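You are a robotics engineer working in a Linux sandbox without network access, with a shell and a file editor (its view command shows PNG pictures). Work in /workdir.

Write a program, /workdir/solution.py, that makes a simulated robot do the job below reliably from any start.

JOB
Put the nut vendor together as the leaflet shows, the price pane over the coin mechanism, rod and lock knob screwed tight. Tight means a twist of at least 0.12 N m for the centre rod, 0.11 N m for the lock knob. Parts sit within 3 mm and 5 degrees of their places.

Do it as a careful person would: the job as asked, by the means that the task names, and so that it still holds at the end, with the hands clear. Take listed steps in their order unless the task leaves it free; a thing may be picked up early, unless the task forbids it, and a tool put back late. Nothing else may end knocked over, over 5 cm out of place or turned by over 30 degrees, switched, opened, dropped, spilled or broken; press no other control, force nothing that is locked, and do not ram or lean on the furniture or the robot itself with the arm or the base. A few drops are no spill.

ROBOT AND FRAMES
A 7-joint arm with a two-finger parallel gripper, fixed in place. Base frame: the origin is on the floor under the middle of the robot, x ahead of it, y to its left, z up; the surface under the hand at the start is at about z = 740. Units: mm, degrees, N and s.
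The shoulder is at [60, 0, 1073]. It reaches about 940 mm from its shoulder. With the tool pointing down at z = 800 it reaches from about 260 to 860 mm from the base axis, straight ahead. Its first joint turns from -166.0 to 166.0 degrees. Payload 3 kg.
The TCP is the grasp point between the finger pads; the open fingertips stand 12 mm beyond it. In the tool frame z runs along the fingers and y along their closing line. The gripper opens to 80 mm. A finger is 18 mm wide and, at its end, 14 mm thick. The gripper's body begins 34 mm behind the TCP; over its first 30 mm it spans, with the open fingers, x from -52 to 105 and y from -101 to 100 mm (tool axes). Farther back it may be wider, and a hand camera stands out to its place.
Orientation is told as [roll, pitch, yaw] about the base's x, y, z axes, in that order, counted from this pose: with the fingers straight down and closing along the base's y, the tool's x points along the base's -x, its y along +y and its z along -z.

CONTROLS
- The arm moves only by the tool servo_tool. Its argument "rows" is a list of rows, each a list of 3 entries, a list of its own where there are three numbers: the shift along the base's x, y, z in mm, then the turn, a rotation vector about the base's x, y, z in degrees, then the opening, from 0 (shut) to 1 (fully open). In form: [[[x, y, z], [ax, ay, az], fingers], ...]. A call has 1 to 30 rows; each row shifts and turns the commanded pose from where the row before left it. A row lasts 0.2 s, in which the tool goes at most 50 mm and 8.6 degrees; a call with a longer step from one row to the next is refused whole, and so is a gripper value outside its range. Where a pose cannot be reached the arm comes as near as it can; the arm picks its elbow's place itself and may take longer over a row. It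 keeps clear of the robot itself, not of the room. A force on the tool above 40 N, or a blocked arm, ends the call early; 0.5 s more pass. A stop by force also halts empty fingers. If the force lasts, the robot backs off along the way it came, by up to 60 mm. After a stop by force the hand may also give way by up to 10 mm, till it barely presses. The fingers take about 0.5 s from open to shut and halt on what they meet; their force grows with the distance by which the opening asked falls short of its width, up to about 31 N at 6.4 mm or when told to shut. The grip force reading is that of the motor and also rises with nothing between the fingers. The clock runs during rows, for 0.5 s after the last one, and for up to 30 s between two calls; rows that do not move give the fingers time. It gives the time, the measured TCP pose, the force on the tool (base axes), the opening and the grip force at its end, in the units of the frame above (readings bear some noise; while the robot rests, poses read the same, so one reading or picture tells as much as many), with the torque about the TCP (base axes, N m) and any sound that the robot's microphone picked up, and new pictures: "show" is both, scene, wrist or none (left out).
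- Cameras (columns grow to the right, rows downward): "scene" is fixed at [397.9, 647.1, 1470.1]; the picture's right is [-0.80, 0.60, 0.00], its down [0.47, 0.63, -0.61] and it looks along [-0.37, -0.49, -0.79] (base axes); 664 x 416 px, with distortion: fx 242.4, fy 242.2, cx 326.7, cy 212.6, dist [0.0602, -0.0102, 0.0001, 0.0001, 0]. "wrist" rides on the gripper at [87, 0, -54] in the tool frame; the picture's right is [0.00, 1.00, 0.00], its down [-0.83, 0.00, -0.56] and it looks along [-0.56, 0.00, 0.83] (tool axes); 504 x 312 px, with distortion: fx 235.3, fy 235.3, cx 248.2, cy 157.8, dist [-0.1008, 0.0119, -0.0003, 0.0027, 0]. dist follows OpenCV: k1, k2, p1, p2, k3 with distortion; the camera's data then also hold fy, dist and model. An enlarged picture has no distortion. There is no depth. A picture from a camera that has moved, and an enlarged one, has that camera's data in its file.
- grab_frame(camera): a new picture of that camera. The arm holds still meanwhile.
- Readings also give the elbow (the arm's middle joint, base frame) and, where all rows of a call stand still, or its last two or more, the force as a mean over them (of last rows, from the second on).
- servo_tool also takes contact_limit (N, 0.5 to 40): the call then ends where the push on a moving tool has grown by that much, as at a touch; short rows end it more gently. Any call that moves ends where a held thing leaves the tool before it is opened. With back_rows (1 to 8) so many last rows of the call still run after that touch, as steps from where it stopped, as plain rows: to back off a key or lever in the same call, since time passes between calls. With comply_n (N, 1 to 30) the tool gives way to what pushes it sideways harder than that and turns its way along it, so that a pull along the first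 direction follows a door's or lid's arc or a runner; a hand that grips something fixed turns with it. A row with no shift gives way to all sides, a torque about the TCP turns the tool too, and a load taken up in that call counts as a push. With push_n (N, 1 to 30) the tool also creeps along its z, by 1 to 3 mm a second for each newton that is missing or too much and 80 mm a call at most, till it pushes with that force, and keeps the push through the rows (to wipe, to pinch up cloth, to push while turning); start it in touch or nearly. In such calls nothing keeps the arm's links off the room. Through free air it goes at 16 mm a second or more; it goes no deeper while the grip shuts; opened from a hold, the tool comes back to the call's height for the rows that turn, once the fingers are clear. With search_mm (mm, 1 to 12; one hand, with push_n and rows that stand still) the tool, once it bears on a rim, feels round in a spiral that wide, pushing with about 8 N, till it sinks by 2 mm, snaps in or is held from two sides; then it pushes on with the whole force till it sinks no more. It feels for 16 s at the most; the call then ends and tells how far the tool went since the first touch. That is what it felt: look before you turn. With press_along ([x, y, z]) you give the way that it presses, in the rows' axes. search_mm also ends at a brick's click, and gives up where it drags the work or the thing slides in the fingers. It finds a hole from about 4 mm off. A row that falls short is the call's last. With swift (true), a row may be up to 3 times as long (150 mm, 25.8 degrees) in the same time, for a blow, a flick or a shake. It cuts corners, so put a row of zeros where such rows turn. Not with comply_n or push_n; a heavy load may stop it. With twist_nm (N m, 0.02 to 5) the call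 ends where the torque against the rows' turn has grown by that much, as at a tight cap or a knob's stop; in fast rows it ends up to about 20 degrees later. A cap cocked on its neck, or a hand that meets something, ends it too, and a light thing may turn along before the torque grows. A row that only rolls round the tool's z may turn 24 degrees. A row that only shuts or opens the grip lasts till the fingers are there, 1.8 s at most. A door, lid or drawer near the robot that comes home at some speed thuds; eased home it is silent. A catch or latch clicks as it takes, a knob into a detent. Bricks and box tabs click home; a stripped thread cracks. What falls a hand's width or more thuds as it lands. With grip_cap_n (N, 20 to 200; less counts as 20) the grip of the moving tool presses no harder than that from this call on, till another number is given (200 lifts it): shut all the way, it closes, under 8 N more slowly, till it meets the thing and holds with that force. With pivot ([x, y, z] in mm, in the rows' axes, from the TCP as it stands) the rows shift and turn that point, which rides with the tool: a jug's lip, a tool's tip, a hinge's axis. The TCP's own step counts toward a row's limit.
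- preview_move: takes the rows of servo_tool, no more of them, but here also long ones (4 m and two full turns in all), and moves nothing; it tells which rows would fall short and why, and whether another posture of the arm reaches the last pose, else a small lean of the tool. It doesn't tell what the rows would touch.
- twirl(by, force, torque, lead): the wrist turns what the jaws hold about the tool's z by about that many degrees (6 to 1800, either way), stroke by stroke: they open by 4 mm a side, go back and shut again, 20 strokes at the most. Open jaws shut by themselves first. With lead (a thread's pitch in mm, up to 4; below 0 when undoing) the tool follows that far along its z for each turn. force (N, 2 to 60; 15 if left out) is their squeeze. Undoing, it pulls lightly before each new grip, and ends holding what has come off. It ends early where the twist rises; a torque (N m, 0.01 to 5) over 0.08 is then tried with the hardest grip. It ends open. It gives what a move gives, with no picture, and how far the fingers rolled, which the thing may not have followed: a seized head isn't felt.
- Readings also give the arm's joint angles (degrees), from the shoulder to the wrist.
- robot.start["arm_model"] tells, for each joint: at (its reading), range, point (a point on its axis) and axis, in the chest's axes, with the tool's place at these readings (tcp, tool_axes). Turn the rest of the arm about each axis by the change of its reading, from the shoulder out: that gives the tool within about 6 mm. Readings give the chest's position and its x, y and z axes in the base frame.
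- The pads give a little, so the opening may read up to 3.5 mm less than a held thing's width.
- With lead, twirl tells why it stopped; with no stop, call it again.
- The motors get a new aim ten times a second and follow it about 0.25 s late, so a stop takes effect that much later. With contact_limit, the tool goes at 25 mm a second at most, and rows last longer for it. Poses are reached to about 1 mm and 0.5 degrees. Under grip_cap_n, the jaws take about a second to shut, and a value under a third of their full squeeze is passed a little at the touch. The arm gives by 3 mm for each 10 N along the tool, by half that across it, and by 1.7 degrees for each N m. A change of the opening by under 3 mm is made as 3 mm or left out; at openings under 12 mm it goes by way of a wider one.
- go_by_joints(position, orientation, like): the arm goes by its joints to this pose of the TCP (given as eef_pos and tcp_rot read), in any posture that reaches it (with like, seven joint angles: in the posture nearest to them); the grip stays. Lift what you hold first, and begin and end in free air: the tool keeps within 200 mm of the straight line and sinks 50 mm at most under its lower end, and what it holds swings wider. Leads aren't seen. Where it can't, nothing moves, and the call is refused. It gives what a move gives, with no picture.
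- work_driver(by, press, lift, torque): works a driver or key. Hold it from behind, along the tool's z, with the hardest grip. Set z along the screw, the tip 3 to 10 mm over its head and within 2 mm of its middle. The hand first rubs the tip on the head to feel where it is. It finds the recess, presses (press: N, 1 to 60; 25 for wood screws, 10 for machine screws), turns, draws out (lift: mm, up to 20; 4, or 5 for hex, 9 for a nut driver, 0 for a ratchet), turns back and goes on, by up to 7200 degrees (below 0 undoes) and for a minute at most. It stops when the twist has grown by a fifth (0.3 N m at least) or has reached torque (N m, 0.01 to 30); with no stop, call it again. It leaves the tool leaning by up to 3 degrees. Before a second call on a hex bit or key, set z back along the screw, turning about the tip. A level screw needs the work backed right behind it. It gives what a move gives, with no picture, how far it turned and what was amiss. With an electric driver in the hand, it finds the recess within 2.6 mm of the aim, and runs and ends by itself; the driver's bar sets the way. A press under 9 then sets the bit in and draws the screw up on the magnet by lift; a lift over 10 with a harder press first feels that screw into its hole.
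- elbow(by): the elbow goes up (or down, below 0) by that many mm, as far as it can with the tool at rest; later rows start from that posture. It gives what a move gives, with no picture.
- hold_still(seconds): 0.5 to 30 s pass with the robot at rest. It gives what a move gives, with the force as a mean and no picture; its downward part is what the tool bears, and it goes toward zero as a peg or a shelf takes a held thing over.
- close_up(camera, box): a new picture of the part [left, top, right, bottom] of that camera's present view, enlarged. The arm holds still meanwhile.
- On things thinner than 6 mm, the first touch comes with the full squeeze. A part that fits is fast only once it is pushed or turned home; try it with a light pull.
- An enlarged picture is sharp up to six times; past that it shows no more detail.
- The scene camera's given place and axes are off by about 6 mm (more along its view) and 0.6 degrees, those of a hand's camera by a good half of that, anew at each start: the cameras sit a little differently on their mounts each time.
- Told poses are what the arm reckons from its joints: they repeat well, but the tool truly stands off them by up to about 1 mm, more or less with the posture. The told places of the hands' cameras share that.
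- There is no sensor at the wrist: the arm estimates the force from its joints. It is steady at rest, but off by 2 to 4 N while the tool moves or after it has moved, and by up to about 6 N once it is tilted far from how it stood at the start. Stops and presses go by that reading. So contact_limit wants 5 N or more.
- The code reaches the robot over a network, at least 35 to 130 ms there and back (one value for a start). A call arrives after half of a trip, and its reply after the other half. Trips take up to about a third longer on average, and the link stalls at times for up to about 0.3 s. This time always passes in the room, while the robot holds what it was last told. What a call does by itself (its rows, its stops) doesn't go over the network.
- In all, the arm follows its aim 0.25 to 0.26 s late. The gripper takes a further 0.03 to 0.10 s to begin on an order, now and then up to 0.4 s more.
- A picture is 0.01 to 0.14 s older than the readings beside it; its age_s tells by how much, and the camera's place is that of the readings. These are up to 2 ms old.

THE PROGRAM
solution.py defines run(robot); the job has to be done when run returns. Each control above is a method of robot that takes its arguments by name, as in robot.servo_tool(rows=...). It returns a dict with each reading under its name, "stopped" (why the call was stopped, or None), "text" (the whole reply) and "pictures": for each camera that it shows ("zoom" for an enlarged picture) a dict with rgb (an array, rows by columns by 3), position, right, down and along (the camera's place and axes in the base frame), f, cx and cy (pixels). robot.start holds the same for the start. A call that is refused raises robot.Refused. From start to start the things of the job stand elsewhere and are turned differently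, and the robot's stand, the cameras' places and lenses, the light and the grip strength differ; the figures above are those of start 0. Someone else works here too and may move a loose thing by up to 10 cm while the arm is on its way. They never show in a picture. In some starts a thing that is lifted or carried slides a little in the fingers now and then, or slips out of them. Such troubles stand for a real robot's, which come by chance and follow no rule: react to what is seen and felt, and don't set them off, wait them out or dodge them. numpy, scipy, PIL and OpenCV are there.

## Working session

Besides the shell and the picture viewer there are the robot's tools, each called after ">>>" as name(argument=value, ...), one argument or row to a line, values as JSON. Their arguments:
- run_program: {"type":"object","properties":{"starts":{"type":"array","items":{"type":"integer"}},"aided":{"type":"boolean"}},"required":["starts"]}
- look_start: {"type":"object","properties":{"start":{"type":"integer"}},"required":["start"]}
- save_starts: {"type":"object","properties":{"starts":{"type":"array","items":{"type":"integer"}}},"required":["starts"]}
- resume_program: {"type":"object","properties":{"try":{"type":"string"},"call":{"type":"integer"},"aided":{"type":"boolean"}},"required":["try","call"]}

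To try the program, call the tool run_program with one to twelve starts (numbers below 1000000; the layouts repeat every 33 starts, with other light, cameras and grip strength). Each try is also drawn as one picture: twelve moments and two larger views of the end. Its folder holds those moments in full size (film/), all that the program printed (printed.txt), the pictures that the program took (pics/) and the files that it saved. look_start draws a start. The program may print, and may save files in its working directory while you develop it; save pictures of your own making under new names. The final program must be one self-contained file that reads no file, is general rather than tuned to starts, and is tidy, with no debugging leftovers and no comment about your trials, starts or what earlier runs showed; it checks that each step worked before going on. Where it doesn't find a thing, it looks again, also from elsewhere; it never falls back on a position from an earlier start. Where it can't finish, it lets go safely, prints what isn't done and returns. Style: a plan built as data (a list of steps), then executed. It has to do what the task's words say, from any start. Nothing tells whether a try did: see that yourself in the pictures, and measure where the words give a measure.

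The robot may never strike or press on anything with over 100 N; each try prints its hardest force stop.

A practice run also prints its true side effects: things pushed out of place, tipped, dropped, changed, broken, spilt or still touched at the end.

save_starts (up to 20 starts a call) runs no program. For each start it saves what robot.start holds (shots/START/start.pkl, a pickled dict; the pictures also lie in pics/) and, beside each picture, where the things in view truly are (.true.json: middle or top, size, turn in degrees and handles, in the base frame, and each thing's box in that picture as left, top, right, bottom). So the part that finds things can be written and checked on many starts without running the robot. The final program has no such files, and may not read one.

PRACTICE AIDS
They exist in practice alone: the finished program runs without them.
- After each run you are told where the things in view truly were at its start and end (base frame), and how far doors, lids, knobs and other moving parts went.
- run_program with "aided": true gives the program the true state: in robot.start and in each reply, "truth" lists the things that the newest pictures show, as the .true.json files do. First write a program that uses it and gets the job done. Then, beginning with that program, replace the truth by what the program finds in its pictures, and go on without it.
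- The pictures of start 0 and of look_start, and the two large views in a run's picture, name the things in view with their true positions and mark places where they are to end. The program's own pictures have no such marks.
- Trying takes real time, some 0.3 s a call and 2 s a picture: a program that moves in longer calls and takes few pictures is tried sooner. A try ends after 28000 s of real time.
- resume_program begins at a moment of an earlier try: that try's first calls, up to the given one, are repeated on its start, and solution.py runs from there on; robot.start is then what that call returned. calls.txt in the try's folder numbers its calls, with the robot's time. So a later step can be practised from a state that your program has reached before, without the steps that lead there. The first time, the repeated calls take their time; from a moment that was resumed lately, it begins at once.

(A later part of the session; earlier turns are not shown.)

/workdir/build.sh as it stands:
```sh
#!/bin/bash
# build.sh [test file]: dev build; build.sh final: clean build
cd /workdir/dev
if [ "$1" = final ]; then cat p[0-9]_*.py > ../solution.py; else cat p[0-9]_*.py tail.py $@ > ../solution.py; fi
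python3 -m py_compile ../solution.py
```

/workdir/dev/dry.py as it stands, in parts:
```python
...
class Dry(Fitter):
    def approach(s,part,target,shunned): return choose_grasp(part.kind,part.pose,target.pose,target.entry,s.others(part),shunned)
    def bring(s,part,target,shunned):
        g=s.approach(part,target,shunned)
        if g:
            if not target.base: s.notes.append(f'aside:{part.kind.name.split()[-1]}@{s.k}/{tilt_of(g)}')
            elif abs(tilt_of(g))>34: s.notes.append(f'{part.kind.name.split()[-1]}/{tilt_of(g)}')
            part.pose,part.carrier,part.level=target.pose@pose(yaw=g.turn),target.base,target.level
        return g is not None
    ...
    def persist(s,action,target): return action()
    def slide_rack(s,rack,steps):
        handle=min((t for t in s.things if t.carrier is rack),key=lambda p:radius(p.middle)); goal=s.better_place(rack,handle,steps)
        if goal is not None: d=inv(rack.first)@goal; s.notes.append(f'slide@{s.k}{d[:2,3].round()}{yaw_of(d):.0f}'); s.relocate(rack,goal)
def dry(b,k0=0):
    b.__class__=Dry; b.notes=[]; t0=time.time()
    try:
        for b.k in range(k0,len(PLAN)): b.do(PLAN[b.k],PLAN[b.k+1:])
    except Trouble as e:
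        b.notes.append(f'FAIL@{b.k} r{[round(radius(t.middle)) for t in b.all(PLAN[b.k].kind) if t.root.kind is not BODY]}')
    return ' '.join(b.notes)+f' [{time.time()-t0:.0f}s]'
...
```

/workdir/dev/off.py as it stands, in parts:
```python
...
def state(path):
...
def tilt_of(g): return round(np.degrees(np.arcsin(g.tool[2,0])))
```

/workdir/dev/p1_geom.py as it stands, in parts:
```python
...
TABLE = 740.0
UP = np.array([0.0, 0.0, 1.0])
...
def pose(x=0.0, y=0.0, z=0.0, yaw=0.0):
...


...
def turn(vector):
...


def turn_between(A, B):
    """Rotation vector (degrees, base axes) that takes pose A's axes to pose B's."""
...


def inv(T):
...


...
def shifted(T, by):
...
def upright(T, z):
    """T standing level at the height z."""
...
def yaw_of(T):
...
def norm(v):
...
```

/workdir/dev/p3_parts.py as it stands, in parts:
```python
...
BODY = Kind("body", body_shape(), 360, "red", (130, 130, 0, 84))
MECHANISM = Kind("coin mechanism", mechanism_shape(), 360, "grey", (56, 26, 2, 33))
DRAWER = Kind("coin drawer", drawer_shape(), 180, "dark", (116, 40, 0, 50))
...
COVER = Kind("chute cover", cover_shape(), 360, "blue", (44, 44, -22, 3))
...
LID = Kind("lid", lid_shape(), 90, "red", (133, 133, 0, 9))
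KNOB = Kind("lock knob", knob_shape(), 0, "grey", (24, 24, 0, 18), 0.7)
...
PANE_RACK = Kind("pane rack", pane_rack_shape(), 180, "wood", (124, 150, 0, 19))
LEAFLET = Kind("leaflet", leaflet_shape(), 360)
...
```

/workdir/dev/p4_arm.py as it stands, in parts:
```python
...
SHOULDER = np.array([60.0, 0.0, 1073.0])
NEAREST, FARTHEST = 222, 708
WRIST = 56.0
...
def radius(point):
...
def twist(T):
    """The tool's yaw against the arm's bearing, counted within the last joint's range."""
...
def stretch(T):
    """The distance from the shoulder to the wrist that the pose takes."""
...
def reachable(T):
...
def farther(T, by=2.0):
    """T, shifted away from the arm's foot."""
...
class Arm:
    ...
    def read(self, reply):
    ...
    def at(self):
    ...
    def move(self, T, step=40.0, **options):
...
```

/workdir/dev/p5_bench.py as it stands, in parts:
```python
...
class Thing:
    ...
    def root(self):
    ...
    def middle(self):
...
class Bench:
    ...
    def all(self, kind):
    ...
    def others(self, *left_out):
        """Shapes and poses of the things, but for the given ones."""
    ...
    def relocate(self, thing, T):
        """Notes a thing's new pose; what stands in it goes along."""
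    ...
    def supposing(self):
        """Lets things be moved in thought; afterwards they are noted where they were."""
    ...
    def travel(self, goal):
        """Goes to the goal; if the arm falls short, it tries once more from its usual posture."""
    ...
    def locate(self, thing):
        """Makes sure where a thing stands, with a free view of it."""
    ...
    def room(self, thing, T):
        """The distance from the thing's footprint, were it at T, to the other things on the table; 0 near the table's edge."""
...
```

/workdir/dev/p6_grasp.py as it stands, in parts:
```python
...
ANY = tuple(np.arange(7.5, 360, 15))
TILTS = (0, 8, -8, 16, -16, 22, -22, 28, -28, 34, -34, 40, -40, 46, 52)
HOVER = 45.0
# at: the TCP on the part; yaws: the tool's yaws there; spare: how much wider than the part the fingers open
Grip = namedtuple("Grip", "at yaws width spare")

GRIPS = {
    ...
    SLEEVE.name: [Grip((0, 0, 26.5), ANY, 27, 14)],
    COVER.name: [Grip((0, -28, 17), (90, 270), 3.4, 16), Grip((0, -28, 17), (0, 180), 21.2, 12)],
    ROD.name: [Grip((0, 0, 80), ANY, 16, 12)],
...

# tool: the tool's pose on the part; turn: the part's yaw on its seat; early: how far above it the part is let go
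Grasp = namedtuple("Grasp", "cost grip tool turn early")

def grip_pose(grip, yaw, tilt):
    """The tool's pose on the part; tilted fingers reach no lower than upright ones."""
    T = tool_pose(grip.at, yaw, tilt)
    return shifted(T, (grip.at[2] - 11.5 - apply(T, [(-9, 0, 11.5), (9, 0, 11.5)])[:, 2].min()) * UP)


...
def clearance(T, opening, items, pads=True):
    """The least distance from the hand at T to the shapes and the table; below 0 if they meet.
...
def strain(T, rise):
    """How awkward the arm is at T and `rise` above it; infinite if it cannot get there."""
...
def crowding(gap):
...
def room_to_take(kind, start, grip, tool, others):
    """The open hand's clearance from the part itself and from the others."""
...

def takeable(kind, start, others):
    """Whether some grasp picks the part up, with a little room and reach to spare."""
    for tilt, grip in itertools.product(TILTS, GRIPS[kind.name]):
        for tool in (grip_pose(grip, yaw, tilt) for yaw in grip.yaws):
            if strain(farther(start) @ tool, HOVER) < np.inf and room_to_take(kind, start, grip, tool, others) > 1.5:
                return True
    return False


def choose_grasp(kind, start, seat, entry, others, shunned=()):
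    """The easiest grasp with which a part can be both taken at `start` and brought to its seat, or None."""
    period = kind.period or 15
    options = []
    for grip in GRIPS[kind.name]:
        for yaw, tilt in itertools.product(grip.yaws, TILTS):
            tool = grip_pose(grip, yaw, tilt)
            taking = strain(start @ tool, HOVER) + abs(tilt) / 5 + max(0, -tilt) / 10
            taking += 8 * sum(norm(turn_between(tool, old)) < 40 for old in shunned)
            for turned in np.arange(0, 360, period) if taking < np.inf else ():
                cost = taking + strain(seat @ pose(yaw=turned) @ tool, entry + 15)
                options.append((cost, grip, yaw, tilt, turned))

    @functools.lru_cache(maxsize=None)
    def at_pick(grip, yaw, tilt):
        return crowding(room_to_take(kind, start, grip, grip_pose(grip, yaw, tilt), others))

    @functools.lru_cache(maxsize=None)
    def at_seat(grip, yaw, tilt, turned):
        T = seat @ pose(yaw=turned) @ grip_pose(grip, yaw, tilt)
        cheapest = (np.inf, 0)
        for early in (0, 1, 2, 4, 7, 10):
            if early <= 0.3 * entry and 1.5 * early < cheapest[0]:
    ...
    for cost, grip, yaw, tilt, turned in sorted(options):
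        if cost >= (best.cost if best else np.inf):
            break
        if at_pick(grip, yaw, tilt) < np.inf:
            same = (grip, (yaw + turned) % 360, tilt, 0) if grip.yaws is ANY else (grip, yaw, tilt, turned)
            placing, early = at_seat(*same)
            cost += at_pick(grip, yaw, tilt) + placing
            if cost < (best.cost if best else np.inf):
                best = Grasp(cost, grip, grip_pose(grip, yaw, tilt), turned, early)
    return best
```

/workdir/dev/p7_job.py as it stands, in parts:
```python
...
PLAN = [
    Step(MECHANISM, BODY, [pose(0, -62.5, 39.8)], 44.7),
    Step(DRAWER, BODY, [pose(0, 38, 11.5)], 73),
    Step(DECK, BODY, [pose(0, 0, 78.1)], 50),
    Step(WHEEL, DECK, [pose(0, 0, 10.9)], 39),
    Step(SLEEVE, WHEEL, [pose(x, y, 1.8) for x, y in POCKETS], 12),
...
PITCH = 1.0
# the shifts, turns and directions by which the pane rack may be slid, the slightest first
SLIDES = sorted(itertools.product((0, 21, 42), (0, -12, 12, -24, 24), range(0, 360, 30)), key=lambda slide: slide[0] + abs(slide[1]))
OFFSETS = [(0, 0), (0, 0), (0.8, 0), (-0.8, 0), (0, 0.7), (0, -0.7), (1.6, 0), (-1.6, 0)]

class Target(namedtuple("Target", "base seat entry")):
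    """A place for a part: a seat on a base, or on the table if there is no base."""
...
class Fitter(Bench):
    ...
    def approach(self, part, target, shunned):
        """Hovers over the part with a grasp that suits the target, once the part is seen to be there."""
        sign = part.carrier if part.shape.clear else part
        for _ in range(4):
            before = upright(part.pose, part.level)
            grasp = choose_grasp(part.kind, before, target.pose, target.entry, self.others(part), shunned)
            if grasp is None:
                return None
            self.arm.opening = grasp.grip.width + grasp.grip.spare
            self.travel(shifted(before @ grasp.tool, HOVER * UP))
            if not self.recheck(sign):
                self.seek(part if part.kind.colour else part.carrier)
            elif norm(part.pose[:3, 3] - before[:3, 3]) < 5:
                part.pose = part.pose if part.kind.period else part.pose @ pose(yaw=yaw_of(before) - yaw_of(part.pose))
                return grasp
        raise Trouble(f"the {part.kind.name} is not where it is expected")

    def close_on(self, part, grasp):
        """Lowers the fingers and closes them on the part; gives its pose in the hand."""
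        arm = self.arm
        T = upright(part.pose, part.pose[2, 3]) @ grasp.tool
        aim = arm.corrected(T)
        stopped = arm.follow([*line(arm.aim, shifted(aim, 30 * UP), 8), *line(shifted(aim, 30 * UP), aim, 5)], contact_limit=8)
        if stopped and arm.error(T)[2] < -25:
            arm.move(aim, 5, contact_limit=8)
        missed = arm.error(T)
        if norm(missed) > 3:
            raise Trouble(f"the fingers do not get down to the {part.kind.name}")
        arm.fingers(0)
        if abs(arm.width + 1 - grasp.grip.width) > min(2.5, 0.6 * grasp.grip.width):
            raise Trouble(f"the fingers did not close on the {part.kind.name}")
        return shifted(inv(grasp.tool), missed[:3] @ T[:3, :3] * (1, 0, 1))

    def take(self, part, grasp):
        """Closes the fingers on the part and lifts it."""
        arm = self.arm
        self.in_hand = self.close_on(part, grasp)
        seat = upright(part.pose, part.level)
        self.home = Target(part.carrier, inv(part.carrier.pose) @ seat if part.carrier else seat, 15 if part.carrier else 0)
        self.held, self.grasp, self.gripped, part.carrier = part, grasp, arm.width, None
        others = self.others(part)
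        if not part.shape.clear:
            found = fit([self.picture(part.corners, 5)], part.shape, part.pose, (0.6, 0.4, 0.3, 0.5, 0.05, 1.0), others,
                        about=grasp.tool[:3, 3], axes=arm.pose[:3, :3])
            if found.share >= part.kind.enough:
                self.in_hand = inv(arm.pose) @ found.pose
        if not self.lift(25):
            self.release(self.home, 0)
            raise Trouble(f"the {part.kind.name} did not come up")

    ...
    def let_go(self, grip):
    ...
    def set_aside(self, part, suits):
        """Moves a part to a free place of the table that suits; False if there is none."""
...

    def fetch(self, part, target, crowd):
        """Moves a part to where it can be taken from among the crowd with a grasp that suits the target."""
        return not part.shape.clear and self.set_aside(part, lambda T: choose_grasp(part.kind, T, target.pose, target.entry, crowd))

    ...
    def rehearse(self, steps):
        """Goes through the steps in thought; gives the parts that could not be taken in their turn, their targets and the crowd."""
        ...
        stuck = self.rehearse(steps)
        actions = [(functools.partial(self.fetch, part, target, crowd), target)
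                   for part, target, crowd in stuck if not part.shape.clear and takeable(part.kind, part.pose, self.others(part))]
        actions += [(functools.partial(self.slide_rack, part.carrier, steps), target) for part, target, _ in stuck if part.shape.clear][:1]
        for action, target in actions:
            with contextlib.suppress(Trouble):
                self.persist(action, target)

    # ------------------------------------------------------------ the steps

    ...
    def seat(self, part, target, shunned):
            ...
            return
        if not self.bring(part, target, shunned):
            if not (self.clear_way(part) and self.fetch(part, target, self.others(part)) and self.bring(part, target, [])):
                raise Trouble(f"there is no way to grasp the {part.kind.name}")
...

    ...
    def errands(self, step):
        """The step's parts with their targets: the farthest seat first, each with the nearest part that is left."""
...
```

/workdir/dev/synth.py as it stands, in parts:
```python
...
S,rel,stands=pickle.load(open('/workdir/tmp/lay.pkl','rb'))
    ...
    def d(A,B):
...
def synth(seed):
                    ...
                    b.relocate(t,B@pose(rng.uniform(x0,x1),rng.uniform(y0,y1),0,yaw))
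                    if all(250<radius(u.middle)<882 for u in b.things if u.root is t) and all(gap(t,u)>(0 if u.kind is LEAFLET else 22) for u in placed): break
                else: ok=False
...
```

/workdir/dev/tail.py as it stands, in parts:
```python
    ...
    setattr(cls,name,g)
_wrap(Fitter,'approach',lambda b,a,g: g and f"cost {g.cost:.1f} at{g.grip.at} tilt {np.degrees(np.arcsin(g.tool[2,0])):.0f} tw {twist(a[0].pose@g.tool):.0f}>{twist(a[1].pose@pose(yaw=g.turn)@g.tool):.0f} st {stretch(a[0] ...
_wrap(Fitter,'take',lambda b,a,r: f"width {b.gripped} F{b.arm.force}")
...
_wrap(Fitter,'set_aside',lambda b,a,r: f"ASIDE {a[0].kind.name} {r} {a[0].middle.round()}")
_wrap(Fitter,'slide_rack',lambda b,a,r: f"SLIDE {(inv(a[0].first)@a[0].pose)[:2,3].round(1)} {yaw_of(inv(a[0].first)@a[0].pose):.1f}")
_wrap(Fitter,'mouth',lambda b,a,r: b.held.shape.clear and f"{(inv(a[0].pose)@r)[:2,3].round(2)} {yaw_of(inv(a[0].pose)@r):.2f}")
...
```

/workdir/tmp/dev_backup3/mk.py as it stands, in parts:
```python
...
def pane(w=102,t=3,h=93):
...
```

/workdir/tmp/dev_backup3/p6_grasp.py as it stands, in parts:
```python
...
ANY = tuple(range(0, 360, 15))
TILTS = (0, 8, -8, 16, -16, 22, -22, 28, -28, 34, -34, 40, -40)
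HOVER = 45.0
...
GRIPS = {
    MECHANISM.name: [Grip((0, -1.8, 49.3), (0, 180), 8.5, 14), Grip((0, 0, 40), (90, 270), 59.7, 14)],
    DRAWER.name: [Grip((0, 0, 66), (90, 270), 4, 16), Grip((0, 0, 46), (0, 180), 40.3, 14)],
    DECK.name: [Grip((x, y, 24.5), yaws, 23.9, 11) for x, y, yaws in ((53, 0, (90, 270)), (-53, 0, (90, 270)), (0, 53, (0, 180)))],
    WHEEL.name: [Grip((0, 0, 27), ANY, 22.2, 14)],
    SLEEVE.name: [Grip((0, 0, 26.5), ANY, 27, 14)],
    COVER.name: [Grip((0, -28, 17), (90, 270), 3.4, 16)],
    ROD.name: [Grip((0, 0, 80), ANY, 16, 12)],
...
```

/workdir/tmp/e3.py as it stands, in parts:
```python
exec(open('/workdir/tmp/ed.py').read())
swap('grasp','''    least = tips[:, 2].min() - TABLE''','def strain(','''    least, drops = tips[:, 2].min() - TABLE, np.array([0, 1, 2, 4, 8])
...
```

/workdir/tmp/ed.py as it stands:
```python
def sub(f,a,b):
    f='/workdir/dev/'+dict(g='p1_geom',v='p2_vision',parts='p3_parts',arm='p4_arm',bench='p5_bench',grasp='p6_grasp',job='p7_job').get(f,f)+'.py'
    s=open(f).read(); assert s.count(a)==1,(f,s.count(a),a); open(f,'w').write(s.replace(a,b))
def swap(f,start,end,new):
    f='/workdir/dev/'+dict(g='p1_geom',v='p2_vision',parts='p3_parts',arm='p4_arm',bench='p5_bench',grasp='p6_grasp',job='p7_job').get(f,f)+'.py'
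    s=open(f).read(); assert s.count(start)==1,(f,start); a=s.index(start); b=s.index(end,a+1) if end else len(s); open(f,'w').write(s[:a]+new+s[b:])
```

```bash
cd /workdir && cat > tmp/st.py <<'P'
import sys; A=sys.argv[1:]; sys.argv=['x']
exec(open('/workdir/dev/dry.py').read())
for seed in range(int(A[0]),int(A[1])):
    b=synth(seed); out=[]
    for part,tg,crowd in b.rehearse(PLAN):
        n=part.kind.name.split()[-1]; P=part.pose
        if takeable(part.kind,P,b.others(part)): why='early' if not part.shape.clear else 'joint/vendor'
        elif not takeable(part.kind,P,[]): why='REACH'
        else:
            loose=[t for t in b.things if t.kind.name in GRIPS and not t.shape.clear]
            panes=[t for t in b.things if t.root.kind is PANE_RACK]
            if takeable(part.kind,P,b.others(part,*loose)): why='loose'
            elif takeable(part.kind,P,b.others(part,*loose,*panes)): why='PANES'
            elif takeable(part.kind,P,b.others(part,*loose,*b.all(BODY))): why='BODY'
            elif takeable(part.kind,P,b.others(part,*loose,*b.all(LEAFLET))): why='LEAFLET'
            else: why='MANY'
        out.append(f'{n}:{why}:{radius(part.middle):.0f}')
    if out: print(seed,*out,flush=True)
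P
export OMP_NUM_THREADS=1; (python3 tmp/st.py 0 100 > tmp/st0.txt & python3 tmp/st.py 100 200 > tmp/st1.txt; wait); cat tmp/st0.txt tmp/st1.txt | tr '\n' '|'; echo; cat tmp/st0.txt tmp/st1.txt | wc -l
```

```text
0 drawer:REACH:870|1 knob:REACH:878|2 drawer:REACH:869|4 drawer:LEAFLET:822 sleeve:early:647|5 knob:PANES:859|7 drawer:loose:846|8 mechanism:PANES:600|11 pane:REACH:810 pane:REACH:846|14 mechanism:loose:865|23 drawer:loose:870|27 pane:REACH:802|29 knob:early:853|30 pane:REACH:794 pane:REACH:830|35 knob:MANY:872|36 mechanism:PANES:731|37 mechanism:PANES:800 knob:LEAFLET:813|39 drawer:PANES:867|41 pane:REACH:829|42 knob:early:783|46 mechanism:PANES:675|47 pane:REACH:828 pane:REACH:863|49 drawer:PANES:878|51 knob:LEAFLET:842|54 mechanism:MANY:857 cover:REACH:865|59 knob:MANY:866|60 pane:REACH:824|65 mechanism:PANES:820|70 pane:REACH:831|71 mechanism:loose:775|75 mechanism:MANY:854 knob:MANY:875|77 mechanism:loose:858|80 mechanism:PANES:855|81 knob:REACH:878|82 cover:BODY:655|83 sleeve:early:629|84 mechanism:loose:813|85 mechanism:LEAFLET:760|87 knob:early:785|91 knob:PANES:849|97 drawer:LEAFLET:850|98 deck:BODY:822|106 mechanism:LEAFLET:792|114 mechanism:PANES:761|118 mechanism:PANES:874|120 lid:REACH:873|130 mechanism:PANES:841|136 mechanism:PANES:810 drawer:REACH:880|138 pane:REACH:846|140 knob:MANY:859|141 mechanism:loose:865 drawer:LEAFLET:849|143 mechanism:MANY:856|147 pane:PANES:833|150 mechanism:MANY:866|151 mechanism:loose:782|155 drawer:loose:820 cover:LEAFLET:757 knob:early:842|160 drawer:PANES:860 pane:REACH:814|163 drawer:REACH:867|167 drawer:loose:856|168 knob:PANES:701|169 post:PANES:882|170 mechanism:loose:794|171 mechanism:loose:871|177 mechanism:loose:842|181 cover:PANES:706|184 mechanism:loose:839|187 mechanism:PANES:528|191 mechanism:loose:854|194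 knob:PANES:867|196 knob:loose:643|
69
```

```bash
cd /workdir && cat > tmp/e4.py <<'P'
exec(open('/workdir/tmp/ed.py').read())
sub('arm','NEAREST, FARTHEST = 222, 708','NEAREST, FARTHEST = 222, 713')
sub('grasp','34, -34, 40, -40, 46, 52)','31, 34, -34, 37, 40, -40, 46, 52)')
swap('grasp','def takeable(','def choose_grasp(','''def takeable(kind, start, others, spare=0):
    """Whether some grasp picks the part up, with that much room and reach to spare."""
    tools = ((grip, grip_pose(grip, yaw, tilt)) for tilt in TILTS for grip in GRIPS[kind.name] for yaw in grip.yaws)
    return any(strain(farther(start, 2 * spare) @ tool, HOVER) < np.inf
               and crowding(room_to_take(kind, start, grip, tool, others) - spare) < np.inf for grip, tool in tools)


''')
swap('job','    def fetch(self, part, target, crowd):','    # ------------------------------------------------------------ the steps','''    def movable(self):
        """The parts not yet fitted that can stand on the table."""
        return [thing for thing in self.things if thing.kind.name in GRIPS and not thing.shape.clear and thing.root.kind is not BODY]

    def free_without(self, part, gone, added=()):
        return takeable(part.kind, part.pose, [*self.others(part, *gone), *added])

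    def clear_way(self, part):
        """Sets aside the parts that keep the hand from this one; False if that cannot be done or does not help."""
        blockers = [thing for thing in self.movable() if thing is not part]
        if not self.free_without(part, blockers):
            return False
        for thing in sorted(blockers, key=lambda thing: -norm(thing.middle - part.middle)):
            if self.free_without(part, set(blockers) - {thing}):
                blockers.remove(thing)
        return all(self.set_aside(thing, lambda T: self.free_without(part, blockers, [(thing.shape, T)]))
                   for thing in sorted(blockers, key=lambda thing: radius(thing.middle)))

    def fetch(self, part, target, crowd=None):
        """Moves a part to where it can be taken, from among the crowd, with a grasp that suits the target."""
        return not part.shape.clear and self.clear_way(part) and self.set_aside(
            part, lambda T: choose_grasp(part.kind, T, target.pose, target.entry, crowd or self.others(part)))

    def rehearse(self, steps):
        """Goes through the steps in thought; gives the parts that could not be taken in their turn, with target and crowd."""
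        stuck = []
        with self.supposing():
            for step in steps:
                for part, target in self.errands(step):
                    crowd = self.others(part)
                    if not (choose_grasp(part.kind, farther(part.pose), target.pose, target.entry, crowd) if part.shape.clear
                            else takeable(part.kind, part.pose, crowd, spare=1)):
                        stuck.append((part, Target(None, target.pose, target.entry), crowd))
                    part.pose = target.pose
        return stuck

    def better_place(self, handle, barred, steps):
        """A pose near the pane rack's first one that leaves the barred parts and all panes within reach, or None."""
        rack, grasp = handle.carrier, choose_grasp(handle.kind, handle.pose, handle.pose, 0, self.others(handle))
        for slide in SLIDES if grasp else ():
            with self.supposing():
                self.relocate(rack, rack.first @ slide)
                tool = handle.pose @ grasp.tool
                if (self.room(rack, rack.pose) > 6 and reachable(tool) and clearance(tool, 18, self.others(handle)) > 2
                        and all(takeable(part.kind, part.pose, self.others(part, *self.movable()), spare=2) for part in barred)
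                        and not any(part.shape.clear for part, _, _ in self.rehearse(steps))):
                    return rack.pose
        return None

    def slide_rack(self, handle, barred, steps):
        """Slides the pane rack a little, by one of its panes, so that the barred parts can be taken."""
        rack, goal = handle.carrier, self.better_place(handle, barred, steps)
        grasp = None if goal is None else self.approach(handle, Target(None, handle.pose, 0), [])
        if grasp:
            self.close_on(handle, grasp)
            before = self.arm.pose
            self.arm.move(goal @ inv(rack.pose) @ self.arm.aim, 2.5, contact_limit=12)
            self.relocate(rack, upright(self.arm.pose @ inv(before) @ rack.pose, TABLE))
            self.let_go(grasp.grip)
            self.locate(rack)

    def look_ahead(self, steps):
        """Brings within reach, as far as that can be done now, the parts that would be out of it in their turn."""
        stuck = self.rehearse(steps)
        barred = [part for part, _, _ in stuck if part.shape.clear or not self.free_without(part, self.movable())]
        panes = [thing for thing in self.things if thing.shape.clear and thing.root.kind is PANE_RACK]
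        if barred and panes:
            handle = min(panes, key=lambda pane: radius(pane.middle))
            with contextlib.suppress(Trouble):
                self.persist(functools.partial(self.slide_rack, handle, barred, steps), Target(handle.carrier, pose(), 0))
            stuck = self.rehearse(steps)
        for part, target, crowd in stuck:
            with contextlib.suppress(Trouble):
                self.persist(functools.partial(self.fetch, part, target, crowd), target)

''')
sub('job','''            if not (self.clear_way(part) and self.fetch(part, target, self.others(part)) and self.bring(part, target, [])):''','''            if not (self.fetch(part, target) and self.bring(part, target, [])):''')
swap('job','# the shifts, turns and directions','OFFSETS = [','''# the moves by which the pane rack may be slid, the slightest first
SLIDES = [pose(yaw=way) @ pose(length, yaw=turned - way)
          for length, turned in sorted(itertools.product((0, 21, 42), (0, -12, 12, -24, 24)), key=lambda pair: pair[0] + abs(pair[1]))
          for way in range(0, 360, 30 if length else 360)]
''')
swap('dry','    def slide_rack(','def dry(','''    def slide_rack(s,handle,barred,steps):
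        rack=handle.carrier; goal=s.better_place(handle,barred,steps)
        if goal is not None: d=inv(rack.first)@goal; s.notes.append(f'slide@{s.k}{d[:2,3].round()}{yaw_of(d):.0f}'); s.relocate(rack,goal)
''')
sub('tail','''f"SLIDE {(inv(a[0].first)@a[0].pose)[:2,3].round(1)} {yaw_of(inv(a[0].first)@a[0].pose):.1f}"''','''f"SLIDE {(inv(a[0].root.first)@a[0].root.pose)[:2,3].round(1)} {yaw_of(inv(a[0].root.first)@a[0].root.pose):.1f}"''')
P
python3 tmp/e4.py; export OMP_NUM_THREADS=1; (timeout 500 python3 dev/dry.py 10 7 & timeout 500 python3 dev/dry.py 15 18 3; wait)
```

```text
15 FAIL@0 r[877] [3s]
10 slide@0[21. 36.]-24 [10s]
7 aside:cover@5/0 [12s]
18 slide@0[42.  0.]-12 aside:knob@0/28 [20s]
3  [12s]
```

```bash
cd /workdir && cat > tmp/x15.py <<'P'
import sys; sys.argv=['x']
exec(open('/workdir/dev/dry.py').read())
for k,kind in ((15,MECHANISM),(18,KNOB)):
  b=state(S[k]); m=b.all(kind)[0]
  for g in GRIPS[kind.name]:
    for yaw in g.yaws:
        for t in sorted(TILTS):
            tool=grip_pose(g,yaw,t); T=m.pose@tool
            if strain(T,HOVER)<np.inf and (k==15 or t in(28,31)):
                c={x.kind.name:round(clearance(T,g.width+g.spare,[(x.shape,x.pose)],x is not m),1) for x in b.things}
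                print(k,g.at,yaw,t,round(stretch(T)),{n:float(v) for n,v in c.items() if v<3})
P
python3 tmp/x15.py
```

```text
15 (0, 0, 40) 90 40 710 {'post': -11.5, 'centre rod': -2.1, 'price pane': -3.0, 'clear pane': -7.5}
15 (0, 0, 40) 90 46 705 {'post': -24.7, 'centre rod': -4.2, 'price pane': -8.2, 'clear pane': -12.3}
15 (0, 0, 40) 90 52 702 {'post rack': 1.0, 'post': -29.7, 'centre rod': -5.4, 'pane rack': -0.9, 'price pane': -11.9, 'clear pane': -11.0}
15 (0, 0, 40) 270 -40 710 {'post rack': -9.5, 'post': -11.5, 'centre rod': -2.1, 'price pane': -3.0, 'clear pane': -7.5}
18 (0, 0, 15) 142.5 31 709 {'body': 1.0, 'clear pane': -0.1}
18 (0, 0, 15) 157.5 28 712 {'clear pane': -0.2}
18 (0, 0, 15) 157.5 31 707 {'body': 1.8, 'clear pane': -2.5}
18 (0, 0, 15) 172.5 31 709 {'clear pane': -2.6}
```

```bash
cd /workdir && cat > tmp/e5.py <<'P'
exec(open('/workdir/tmp/ed.py').read())
sub('grasp','''Grip = namedtuple("Grip", "at yaws width spare")
''','''# skew: how far the fingers come down askew on a thin wall, which turns to them as they close
Grip = namedtuple("Grip", "at yaws width spare skew", defaults=(0,))
''')
sub('grasp','''    COVER.name: [Grip((0, -28, 17), (90, 270), 3.4, 16), Grip((0, -28, 17), (0, 180), 21.2, 12)],''','''    COVER.name: [Grip((0, -28, 17), (90, 270), 3.4, 16)],''')
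swap('grasp','''# tool: the tool's pose on the part; turn''','def grip_pose(','''
def skewed(kind, offsets=(0,)):
    """Variants of a part's first grip, askew and off its middle."""
    grip = GRIPS[kind.name][0]
    return [grip._replace(at=(x, *grip.at[1:]), spare=grip.spare + 32 * np.tan(np.radians(abs(skew))), skew=skew)
            for x in offsets for skew in (0, -22, 22, -45, 45) if x or skew]


# grips that only serve to move a part on the table
MAKESHIFTS = {
    MECHANISM.name: skewed(MECHANISM, (0, -16, 16)),
    DRAWER.name: skewed(DRAWER),
    COVER.name: [Grip((0, -28, 17), (0, 180), 21.2, 12), *skewed(COVER)],
    LID.name: [Grip((0, 0, 23), ANY, 39.3, 14)],
    KNOB.name: [Grip((0, 0, 21), ANY, 27, 14)],
}

# pick, tool: the tool's pose on the part before and after the fingers close
# turn: the part's yaw on its seat; early: how far above the seat it is let go
Grasp = namedtuple("Grasp", "cost grip pick tool turn early")


def grips_of(kind, makeshift):
    return GRIPS[kind.name] + (MAKESHIFTS.get(kind.name, []) if makeshift else [])


''')
sub('grasp','''    tools = ((grip, grip_pose(grip, yaw, tilt)) for tilt in TILTS for grip in GRIPS[kind.name] for yaw in grip.yaws)
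''','''    tools = ((grip, grip_pose(grip, yaw + grip.skew, tilt)) for tilt in TILTS for grip in grips_of(kind, True) for yaw in grip.yaws)
''')
swap('grasp','''    period = kind.period or 15
''','''    @functools.lru_cache(maxsize=None)
    def at_pick''','''    options = []
    for grip in grips_of(kind, makeshift=not entry):
        for yaw, tilt in itertools.product(grip.yaws, TILTS):
            tool = grip_pose(grip, yaw, tilt)
            taking = strain(start @ grip_pose(grip, yaw + grip.skew, tilt), HOVER) + abs(tilt) / 5 + max(0, -tilt) / 10
            taking += 4 * (grip not in GRIPS[kind.name]) + abs(grip.skew) / 10
            taking += 8 * sum(norm(turn_between(tool, old)) < 40 for old in shunned)
            for turned in np.arange(0, 360, kind.period or 15) if taking < np.inf else ():
                cost = taking + strain(seat @ pose(yaw=turned) @ tool, entry + 15)
                options.append((cost, grip, yaw, tilt, turned))

''')
sub('grasp','grip, grip_pose(grip, yaw, tilt), others))','grip, grip_pose(grip, yaw + grip.skew, tilt), others))')
sub('grasp','Grasp(cost, grip, grip_pose(grip, yaw, tilt), turned, early)','Grasp(cost, grip, grip_pose(grip, yaw + grip.skew, tilt), grip_pose(grip, yaw, tilt), turned, early)')
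sub('job','self.travel(shifted(before @ grasp.tool, HOVER * UP))','self.travel(shifted(before @ grasp.pick, HOVER * UP))')
sub('job','T = upright(part.pose, part.pose[2, 3]) @ grasp.tool','T = upright(part.pose, part.pose[2, 3]) @ grasp.pick')
sub('job','''        seat = upright(part.pose, part.level)
        self.home''','''        seat = upright(part.pose @ grasp.pick @ inv(grasp.tool), part.level)
        self.home''')
sub('tail','''tw {twist(a[0].pose@g.tool):.0f}>''','''skew {g.grip.skew} tw {twist(a[0].pose@g.pick):.0f}>''')
sub('tail','''st {stretch(a[0].pose@g.tool):.0f}''','''st {stretch(a[0].pose@g.pick):.0f}''')
sub('dry',"@{s.k}/{tilt_of(g)}')\n            elif","@{s.k}/{tilt_of(g)}'+(f'/sk{g.grip.skew}' if g.grip not in GRIPS[part.kind.name] else ''))\n            elif")
sub('synth','(0 if u.kind is LEAFLET else 22)','(30 if u.kind is LEAFLET else 26)')
P
python3 tmp/e5.py; export OMP_NUM_THREADS=1; (timeout 500 python3 dev/dry.py 10 7 6 & timeout 500 python3 dev/dry.py 15 18 17 11; wait)
```

```text
10 slide@0[21. 36.]-24 [10s]
15 aside:post@0/8 aside:mechanism@0/-28/sk-45 aside:cover@5/8/sk0 [15s]
7 aside:cover@5/0/sk0 [12s]
18 aside:knob@0/28/sk0 [15s]
6 aside:cover@5/0 [15s]
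17 aside:mechanism@0/28 [16s]
11 aside:mechanism@0/0 [15s]
```

```bash
cd /workdir && export OMP_NUM_THREADS=1; cp -r dev tmp/dev_backup4; ./build.sh t_job.py; (nohup nice python3 dev/dry.py $(seq -f 's%g' 0 119) > tmp/dry0.txt 2>&1 &); sleep 1
```

```text
(no output)
```

>>> run_program(
  starts=[10,15,18,39,44,50],
  aided=true,
)

```text
start 10: the program ran to its end; ended at 878 s after 434 calls; force stops 3, the hardest at 57 N; side effects: none; picture: runs/038_start10/film.png
truly, at the start (base frame, mm): coin drawer middle [478.0, 145.0, 775.0], turned 170.0 degrees; coin mechanism middle [587.0, 79.0, 762.0], turned 104.0 degrees; hopper deck middle [508.0, 497.0, 761.0], turned -59.0 degrees; portion wheel middle [369.0, 290.0, 752.0], turned -141.0 degrees; portion sleeve middle [292.0, 338.0, 750.0], turned -41.0 degrees; portion sleeve middle [419.0, 428.0, 750.0], turned 146.0 degrees; portion sleeve middle [335.0, 457.0, 750.0], turned 143.0 degrees; chute cover middle [268.0, 406.0, 750.0], turned -45.0 degrees; corner post middle [809.0, 59.0, 800.0], turned -55.0 degrees; corner post middle [841.0, 13.0, 800.0], turned -55.0 degrees; corner post middle [849.0, 88.0, 800.0], turned -55.0 degrees; corner post middle [882.0, 42.0, 800.0], turned -55.0 degrees; clear pane middle [863.0, 305.0, 791.0], turned -68.0 degrees; clear pane middle [829.0, 292.0, 791.0], turned -68.0 degrees; clear pane middle [796.0, 278.0, 791.0], turned -68.0 degrees; price pane middle [763.0, 265.0, 791.0], turned -68.0 degrees
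truly, at the end (base frame, mm): coin mechanism middle [521.0, 253.0, 802.0], turned -45.0 degrees; hopper deck middle [566.0, 298.0, 840.0], turned -45.0 degrees; portion wheel middle [566.0, 298.0, 841.0], turned -166.0 degrees; portion sleeve middle [584.0, 316.0, 841.0], turned -61.0 degrees; portion sleeve middle [541.0, 305.0, 841.0], turned 106.0 degrees; portion sleeve middle [572.0, 273.0, 841.0], turned 146.0 degrees; chute cover middle [552.0, 284.0, 863.0], turned -45.0 degrees; corner post middle [643.0, 298.0, 884.0], turned -45.0 degrees; corner post middle [566.0, 374.0, 884.0], turned -45.0 degrees; corner post middle [566.0, 221.0, 884.0], turned -45.0 degrees; corner post middle [489.0, 298.0, 884.0], turned -45.0 degrees; clear pane middle [826.0, 290.0, 791.0], turned -91.0 degrees; clear pane middle [790.0, 290.0, 791.0], turned -91.0 degrees; clear pane middle [754.0, 290.0, 791.0], turned -91.0 degrees; price pane middle [719.0, 293.0, 791.0], turned -91.0 degrees; vendor lid middle [327.0, 680.0, 751.0], turned 107.0 degrees
TROUBLE the arm was stopped on its way (stopped in row 5: the held thing left 
TROUBLE the arm cannot get to its goal
TROUBLE the arm was stopped on its way (stopped in row 19: the force on the to
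TROUBLE the arm was stopped on its way (stopped in row 19: the force on the to
TROUBLE the arm cannot get to its goal
TROUBLE the arm was stopped on its way (stopped in row 14: the force on the to
GAVE UP at step 8 the arm was stopped on its way (stopped in row 14: the force on the tool passed its limit at 57 N (the readings are from after the stop); the commanded pose is now the measured one)

start 15: the program ran to its end; ended at 1328 s after 593 calls; force stops 0; side effects: none; picture: runs/038_start15/film.png
truly, at the start (base frame, mm): coin drawer middle [317.0, -462.0, 775.0], turned -144.0 degrees; coin mechanism middle [556.0, -725.0, 762.0], turned 6.0 degrees; hopper deck middle [631.0, -254.0, 761.0], turned 89.0 degrees; portion wheel middle [342.0, -68.0, 752.0], turned -166.0 degrees; portion sleeve middle [524.0, 205.0, 750.0], turned 6.0 degrees; portion sleeve middle [352.0, 14.0, 750.0], turned -85.0 degrees; portion sleeve middle [645.0, 158.0, 750.0], turned 126.0 degrees; chute cover middle [294.0, -214.0, 750.0], turned -13.0 degrees; corner post middle [511.0, -556.0, 800.0], turned -88.0 degrees; corner post middle [513.0, -612.0, 800.0], turned -88.0 degrees; corner post middle [561.0, -554.0, 800.0], turned -88.0 degrees; corner post middle [563.0, -610.0, 800.0], turned -88.0 degrees; clear pane middle [578.0, -420.0, 791.0], turned -80.0 degrees; clear pane middle [543.0, -426.0, 791.0], turned -80.0 degrees; clear pane middle [508.0, -432.0, 791.0], turned -80.0 degrees; price pane middle [472.0, -439.0, 791.0], turned -80.0 degrees
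truly, at the end (base frame, mm): coin mechanism middle [397.0, -240.0, 802.0], turned -90.0 degrees; hopper deck middle [460.0, -240.0, 839.0], turned -90.0 degrees; portion wheel middle [460.0, -240.0, 841.0], turned 150.0 degrees; portion sleeve middle [448.0, -262.0, 840.0], turned 11.0 degrees; portion sleeve middle [487.0, -240.0, 840.0], turned -105.0 degrees; chute cover middle [441.0, -240.0, 863.0], turned -90.0 degrees; corner post middle [515.0, -186.0, 884.0], turned 0.0 degrees; corner post middle [406.0, -185.0, 884.0], turned 0.0 degrees; corner post middle [406.0, -294.0, 884.0], turned 0.0 degrees; corner post middle [515.0, -295.0, 884.0], turned 180.0 degrees; clear pane middle [460.0, -185.0, 891.0], turned -1.0 degrees; clear pane middle [460.0, -294.0, 891.0], turned -1.0 degrees; price pane middle [406.0, -239.0, 891.0], turned -90.0 degrees; vendor lid middle [459.0, -239.0, 943.0], turned -90.0 degrees; lock knob middle [460.0, -240.0, 964.0], turned 84.0 degrees; vendor body middle [453.0, -240.0, 804.0], turned -90.0 degrees
TROUBLE the arm was stopped on its way (stopped in row 5: the held thing left 
END after call 590 real 2216

start 18: the program ran to its end; ended at 1328 s after 554 calls; force stops 0; side effects: none; picture: runs/038_start18/film.png
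truly, at the start (base frame, mm): coin drawer middle [433.0, 202.0, 775.0], turned 111.0 degrees; coin mechanism middle [681.0, -7.0, 762.0], turned -105.0 degrees; hopper deck middle [395.0, 516.0, 761.0], turned -104.0 degrees; portion wheel middle [326.0, 344.0, 752.0], turned 104.0 degrees; portion sleeve middle [224.0, 633.0, 750.0], turned 102.0 degrees; portion sleeve middle [182.0, 695.0, 750.0], turned 81.0 degrees; portion sleeve middle [164.0, 607.0, 750.0], turned 109.0 degrees; chute cover middle [234.0, 469.0, 750.0], turned 63.0 degrees; corner post middle [796.0, 125.0, 800.0], turned -51.0 degrees; corner post middle [831.0, 81.0, 800.0], turned -51.0 degrees; corner post middle [835.0, 156.0, 800.0], turned -51.0 degrees; corner post middle [870.0, 112.0, 800.0], turned -51.0 degrees; clear pane middle [715.0, 267.0, 791.0], turned -42.0 degrees; clear pane middle [691.0, 240.0, 791.0], turned -42.0 degrees; clear pane middle [667.0, 213.0, 791.0], turned -42.0 degrees; price pane middle [643.0, 186.0, 791.0], turned -42.0 degrees
truly, at the end (base frame, mm): coin mechanism middle [486.0, 288.0, 802.0], turned -45.0 degrees; hopper deck middle [530.0, 333.0, 839.0], turned -45.0 degrees; portion wheel middle [531.0, 333.0, 841.0], turned 75.0 degrees; chute cover middle [516.0, 319.0, 863.0], turned -47.0 degrees; corner post middle [531.0, 410.0, 884.0], turned -46.0 degrees; corner post middle [530.0, 255.0, 884.0], turned -46.0 degrees; corner post middle [453.0, 333.0, 884.0], turned -46.0 degrees; clear pane middle [493.0, 371.0, 891.0], turned 45.0 degrees; price pane middle [492.0, 294.0, 891.0], turned 135.0 degrees; vendor lid middle [530.0, 333.0, 943.0], turned 45.0 degrees; lock knob middle [530.0, 332.0, 964.0], turned 7.0 degrees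; vendor body middle [525.0, 327.0, 804.0], turned -45.0 degrees
END after call 551 real 2291

start 39: the program ran to its end; ended at 1240 s after 568 calls; force stops 0; side effects: none; picture: runs/038_start39/film.png
truly, at the start (base frame, mm): coin drawer middle [431.0, -363.0, 775.0], turned -55.0 degrees; coin mechanism middle [319.0, -450.0, 762.0], turned -32.0 degrees; hopper deck middle [591.0, 53.0, 761.0], turned 179.0 degrees; portion wheel middle [303.0, -227.0, 752.0], turned 6.0 degrees; portion sleeve middle [437.0, 14.0, 750.0], turned -106.0 degrees; portion sleeve middle [392.0, 124.0, 750.0], turned 16.0 degrees; portion sleeve middle [404.0, 200.0, 750.0], turned 123.0 degrees; chute cover middle [278.0, 322.0, 750.0], turned 171.0 degrees; corner post middle [510.0, -493.0, 800.0], turned -92.0 degrees; corner post middle [508.0, -549.0, 800.0], turned -92.0 degrees; corner post middle [560.0, -495.0, 800.0], turned -92.0 degrees; corner post middle [558.0, -551.0, 800.0], turned -92.0 degrees; clear pane middle [668.0, -332.0, 791.0], turned -96.0 degrees; clear pane middle [632.0, -328.0, 791.0], turned -96.0 degrees; clear pane middle [596.0, -325.0, 791.0], turned -96.0 degrees; price pane middle [560.0, -321.0, 791.0], turned -96.0 degrees
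truly, at the end (base frame, mm): coin mechanism middle [397.0, -140.0, 802.0], turned -90.0 degrees; hopper deck middle [461.0, -140.0, 839.0], turned -90.0 degrees; portion wheel middle [461.0, -140.0, 841.0], turned 30.0 degrees; portion sleeve middle [448.0, -163.0, 840.0], turned -20.0 degrees; portion sleeve middle [448.0, -118.0, 840.0], turned 54.0 degrees; chute cover middle [441.0, -140.0, 863.0], turned -90.0 degrees; corner post middle [515.0, -195.0, 884.0], turned 0.0 degrees; corner post middle [406.0, -194.0, 884.0], turned -1.0 degrees; corner post middle [515.0, -86.0, 884.0], turned -90.0 degrees; corner post middle [406.0, -85.0, 884.0], turned 0.0 degrees; clear pane middle [461.0, -194.0, 891.0], turned 0.0 degrees; clear pane middle [515.0, -140.0, 891.0], turned 90.0 degrees; price pane middle [407.0, -139.0, 891.0], turned -90.0 degrees; vendor lid middle [461.0, -141.0, 943.0], turned -180.0 degrees; lock knob middle [460.0, -140.0, 964.0], turned 62.0 degrees; vendor body middle [453.0, -140.0, 804.0], turned -90.0 degrees
END after call 565 real 2093

start 44: the program ran to its end; ended at 1202 s after 540 calls; force stops 0; side effects: none; picture: runs/038_start44/film.png
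truly, at the start (base frame, mm): coin drawer middle [508.0, 110.0, 775.0], turned -90.0 degrees; coin mechanism middle [401.0, 249.0, 762.0], turned 97.0 degrees; hopper deck middle [248.0, 752.0, 761.0], turned 6.0 degrees; portion wheel middle [162.0, 479.0, 752.0], turned 124.0 degrees; portion sleeve middle [74.0, 605.0, 750.0], turned -118.0 degrees; portion sleeve middle [-122.0, 742.0, 750.0], turned 51.0 degrees; portion sleeve middle [63.0, 710.0, 750.0], turned 97.0 degrees; chute cover middle [168.0, 621.0, 750.0], turned 51.0 degrees; corner post middle [636.0, 373.0, 800.0], turned -82.0 degrees; corner post middle [644.0, 317.0, 800.0], turned -82.0 degrees; corner post middle [686.0, 380.0, 800.0], turned -82.0 degrees; corner post middle [694.0, 324.0, 800.0], turned -82.0 degrees; clear pane middle [541.0, 515.0, 791.0], turned -42.0 degrees; clear pane middle [516.0, 488.0, 791.0], turned -42.0 degrees; clear pane middle [492.0, 462.0, 791.0], turned -42.0 degrees; price pane middle [468.0, 435.0, 791.0], turned -42.0 degrees
truly, at the end (base frame, mm): coin mechanism middle [274.0, 500.0, 802.0], turned -45.0 degrees; hopper deck middle [318.0, 545.0, 839.0], turned -45.0 degrees; portion wheel middle [318.0, 545.0, 841.0], turned 75.0 degrees; portion sleeve middle [325.0, 520.0, 840.0], turned 12.0 degrees; chute cover middle [304.0, 532.0, 863.0], turned -46.0 degrees; corner post middle [395.0, 545.0, 884.0], turned -46.0 degrees; corner post middle [318.0, 622.0, 884.0], turned -45.0 degrees; corner post middle [318.0, 468.0, 884.0], turned -45.0 degrees; corner post middle [241.0, 545.0, 884.0], turned -45.0 degrees; price pane middle [279.0, 507.0, 891.0], turned -45.0 degrees; vendor lid middle [318.0, 545.0, 943.0], turned -45.0 degrees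; lock knob middle [318.0, 545.0, 964.0], turned -124.0 degrees; vendor body middle [313.0, 539.0, 804.0], turned -45.0 degrees
END after call 537 real 2069

start 50: the program ran to its end; ended at 1252 s after 558 calls; force stops 0; side effects: none; picture: runs/038_start50/film.png
truly, at the start (base frame, mm): coin drawer middle [642.0, -156.0, 775.0], turned -167.0 degrees; coin mechanism middle [921.0, 79.0, 762.0], turned 112.0 degrees; hopper deck middle [375.0, 435.0, 761.0], turned -176.0 degrees; portion wheel middle [592.0, 381.0, 752.0], turned 74.0 degrees; portion sleeve middle [290.0, 328.0, 750.0], turned -105.0 degrees; portion sleeve middle [250.0, 239.0, 750.0], turned -142.0 degrees; portion sleeve middle [64.0, 454.0, 750.0], turned 149.0 degrees; chute cover middle [194.0, 344.0, 750.0], turned 39.0 degrees; corner post middle [732.0, 9.0, 800.0], turned -57.0 degrees; corner post middle [762.0, -39.0, 800.0], turned -57.0 degrees; corner post middle [774.0, 36.0, 800.0], turned -57.0 degrees; corner post middle [804.0, -12.0, 800.0], turned -57.0 degrees; clear pane middle [630.0, 166.0, 791.0], turned -46.0 degrees; clear pane middle [604.0, 141.0, 791.0], turned -46.0 degrees; clear pane middle [578.0, 116.0, 791.0], turned -46.0 degrees; price pane middle [552.0, 91.0, 791.0], turned -46.0 degrees
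truly, at the end (base frame, mm): coin mechanism middle [415.0, 217.0, 802.0], turned -45.0 degrees; hopper deck middle [460.0, 262.0, 839.0], turned -45.0 degrees; portion wheel middle [460.0, 262.0, 841.0], turned 75.0 degrees; chute cover middle [446.0, 248.0, 863.0], turned -45.0 degrees; corner post middle [537.0, 262.0, 884.0], turned -45.0 degrees; corner post middle [461.0, 339.0, 884.0], turned -45.0 degrees; corner post middle [460.0, 185.0, 884.0], turned -46.0 degrees; corner post middle [383.0, 262.0, 884.0], turned -46.0 degrees; clear pane middle [422.0, 300.0, 891.0], turned 45.0 degrees; clear pane middle [499.0, 224.0, 891.0], turned 45.0 degrees; clear pane middle [499.0, 301.0, 891.0], turned 135.0 degrees; price pane middle [421.0, 224.0, 891.0], turned 135.0 degrees; vendor lid middle [460.0, 261.0, 943.0], turned 45.0 degrees; lock knob middle [460.0, 262.0, 964.0], turned 67.0 degrees; vendor body middle [454.0, 256.0, 804.0], turned -45.0 degrees
TROUBLE the arm was stopped on its way (stopped in row 3: the held thing left 
END after call 555 real 2098
```

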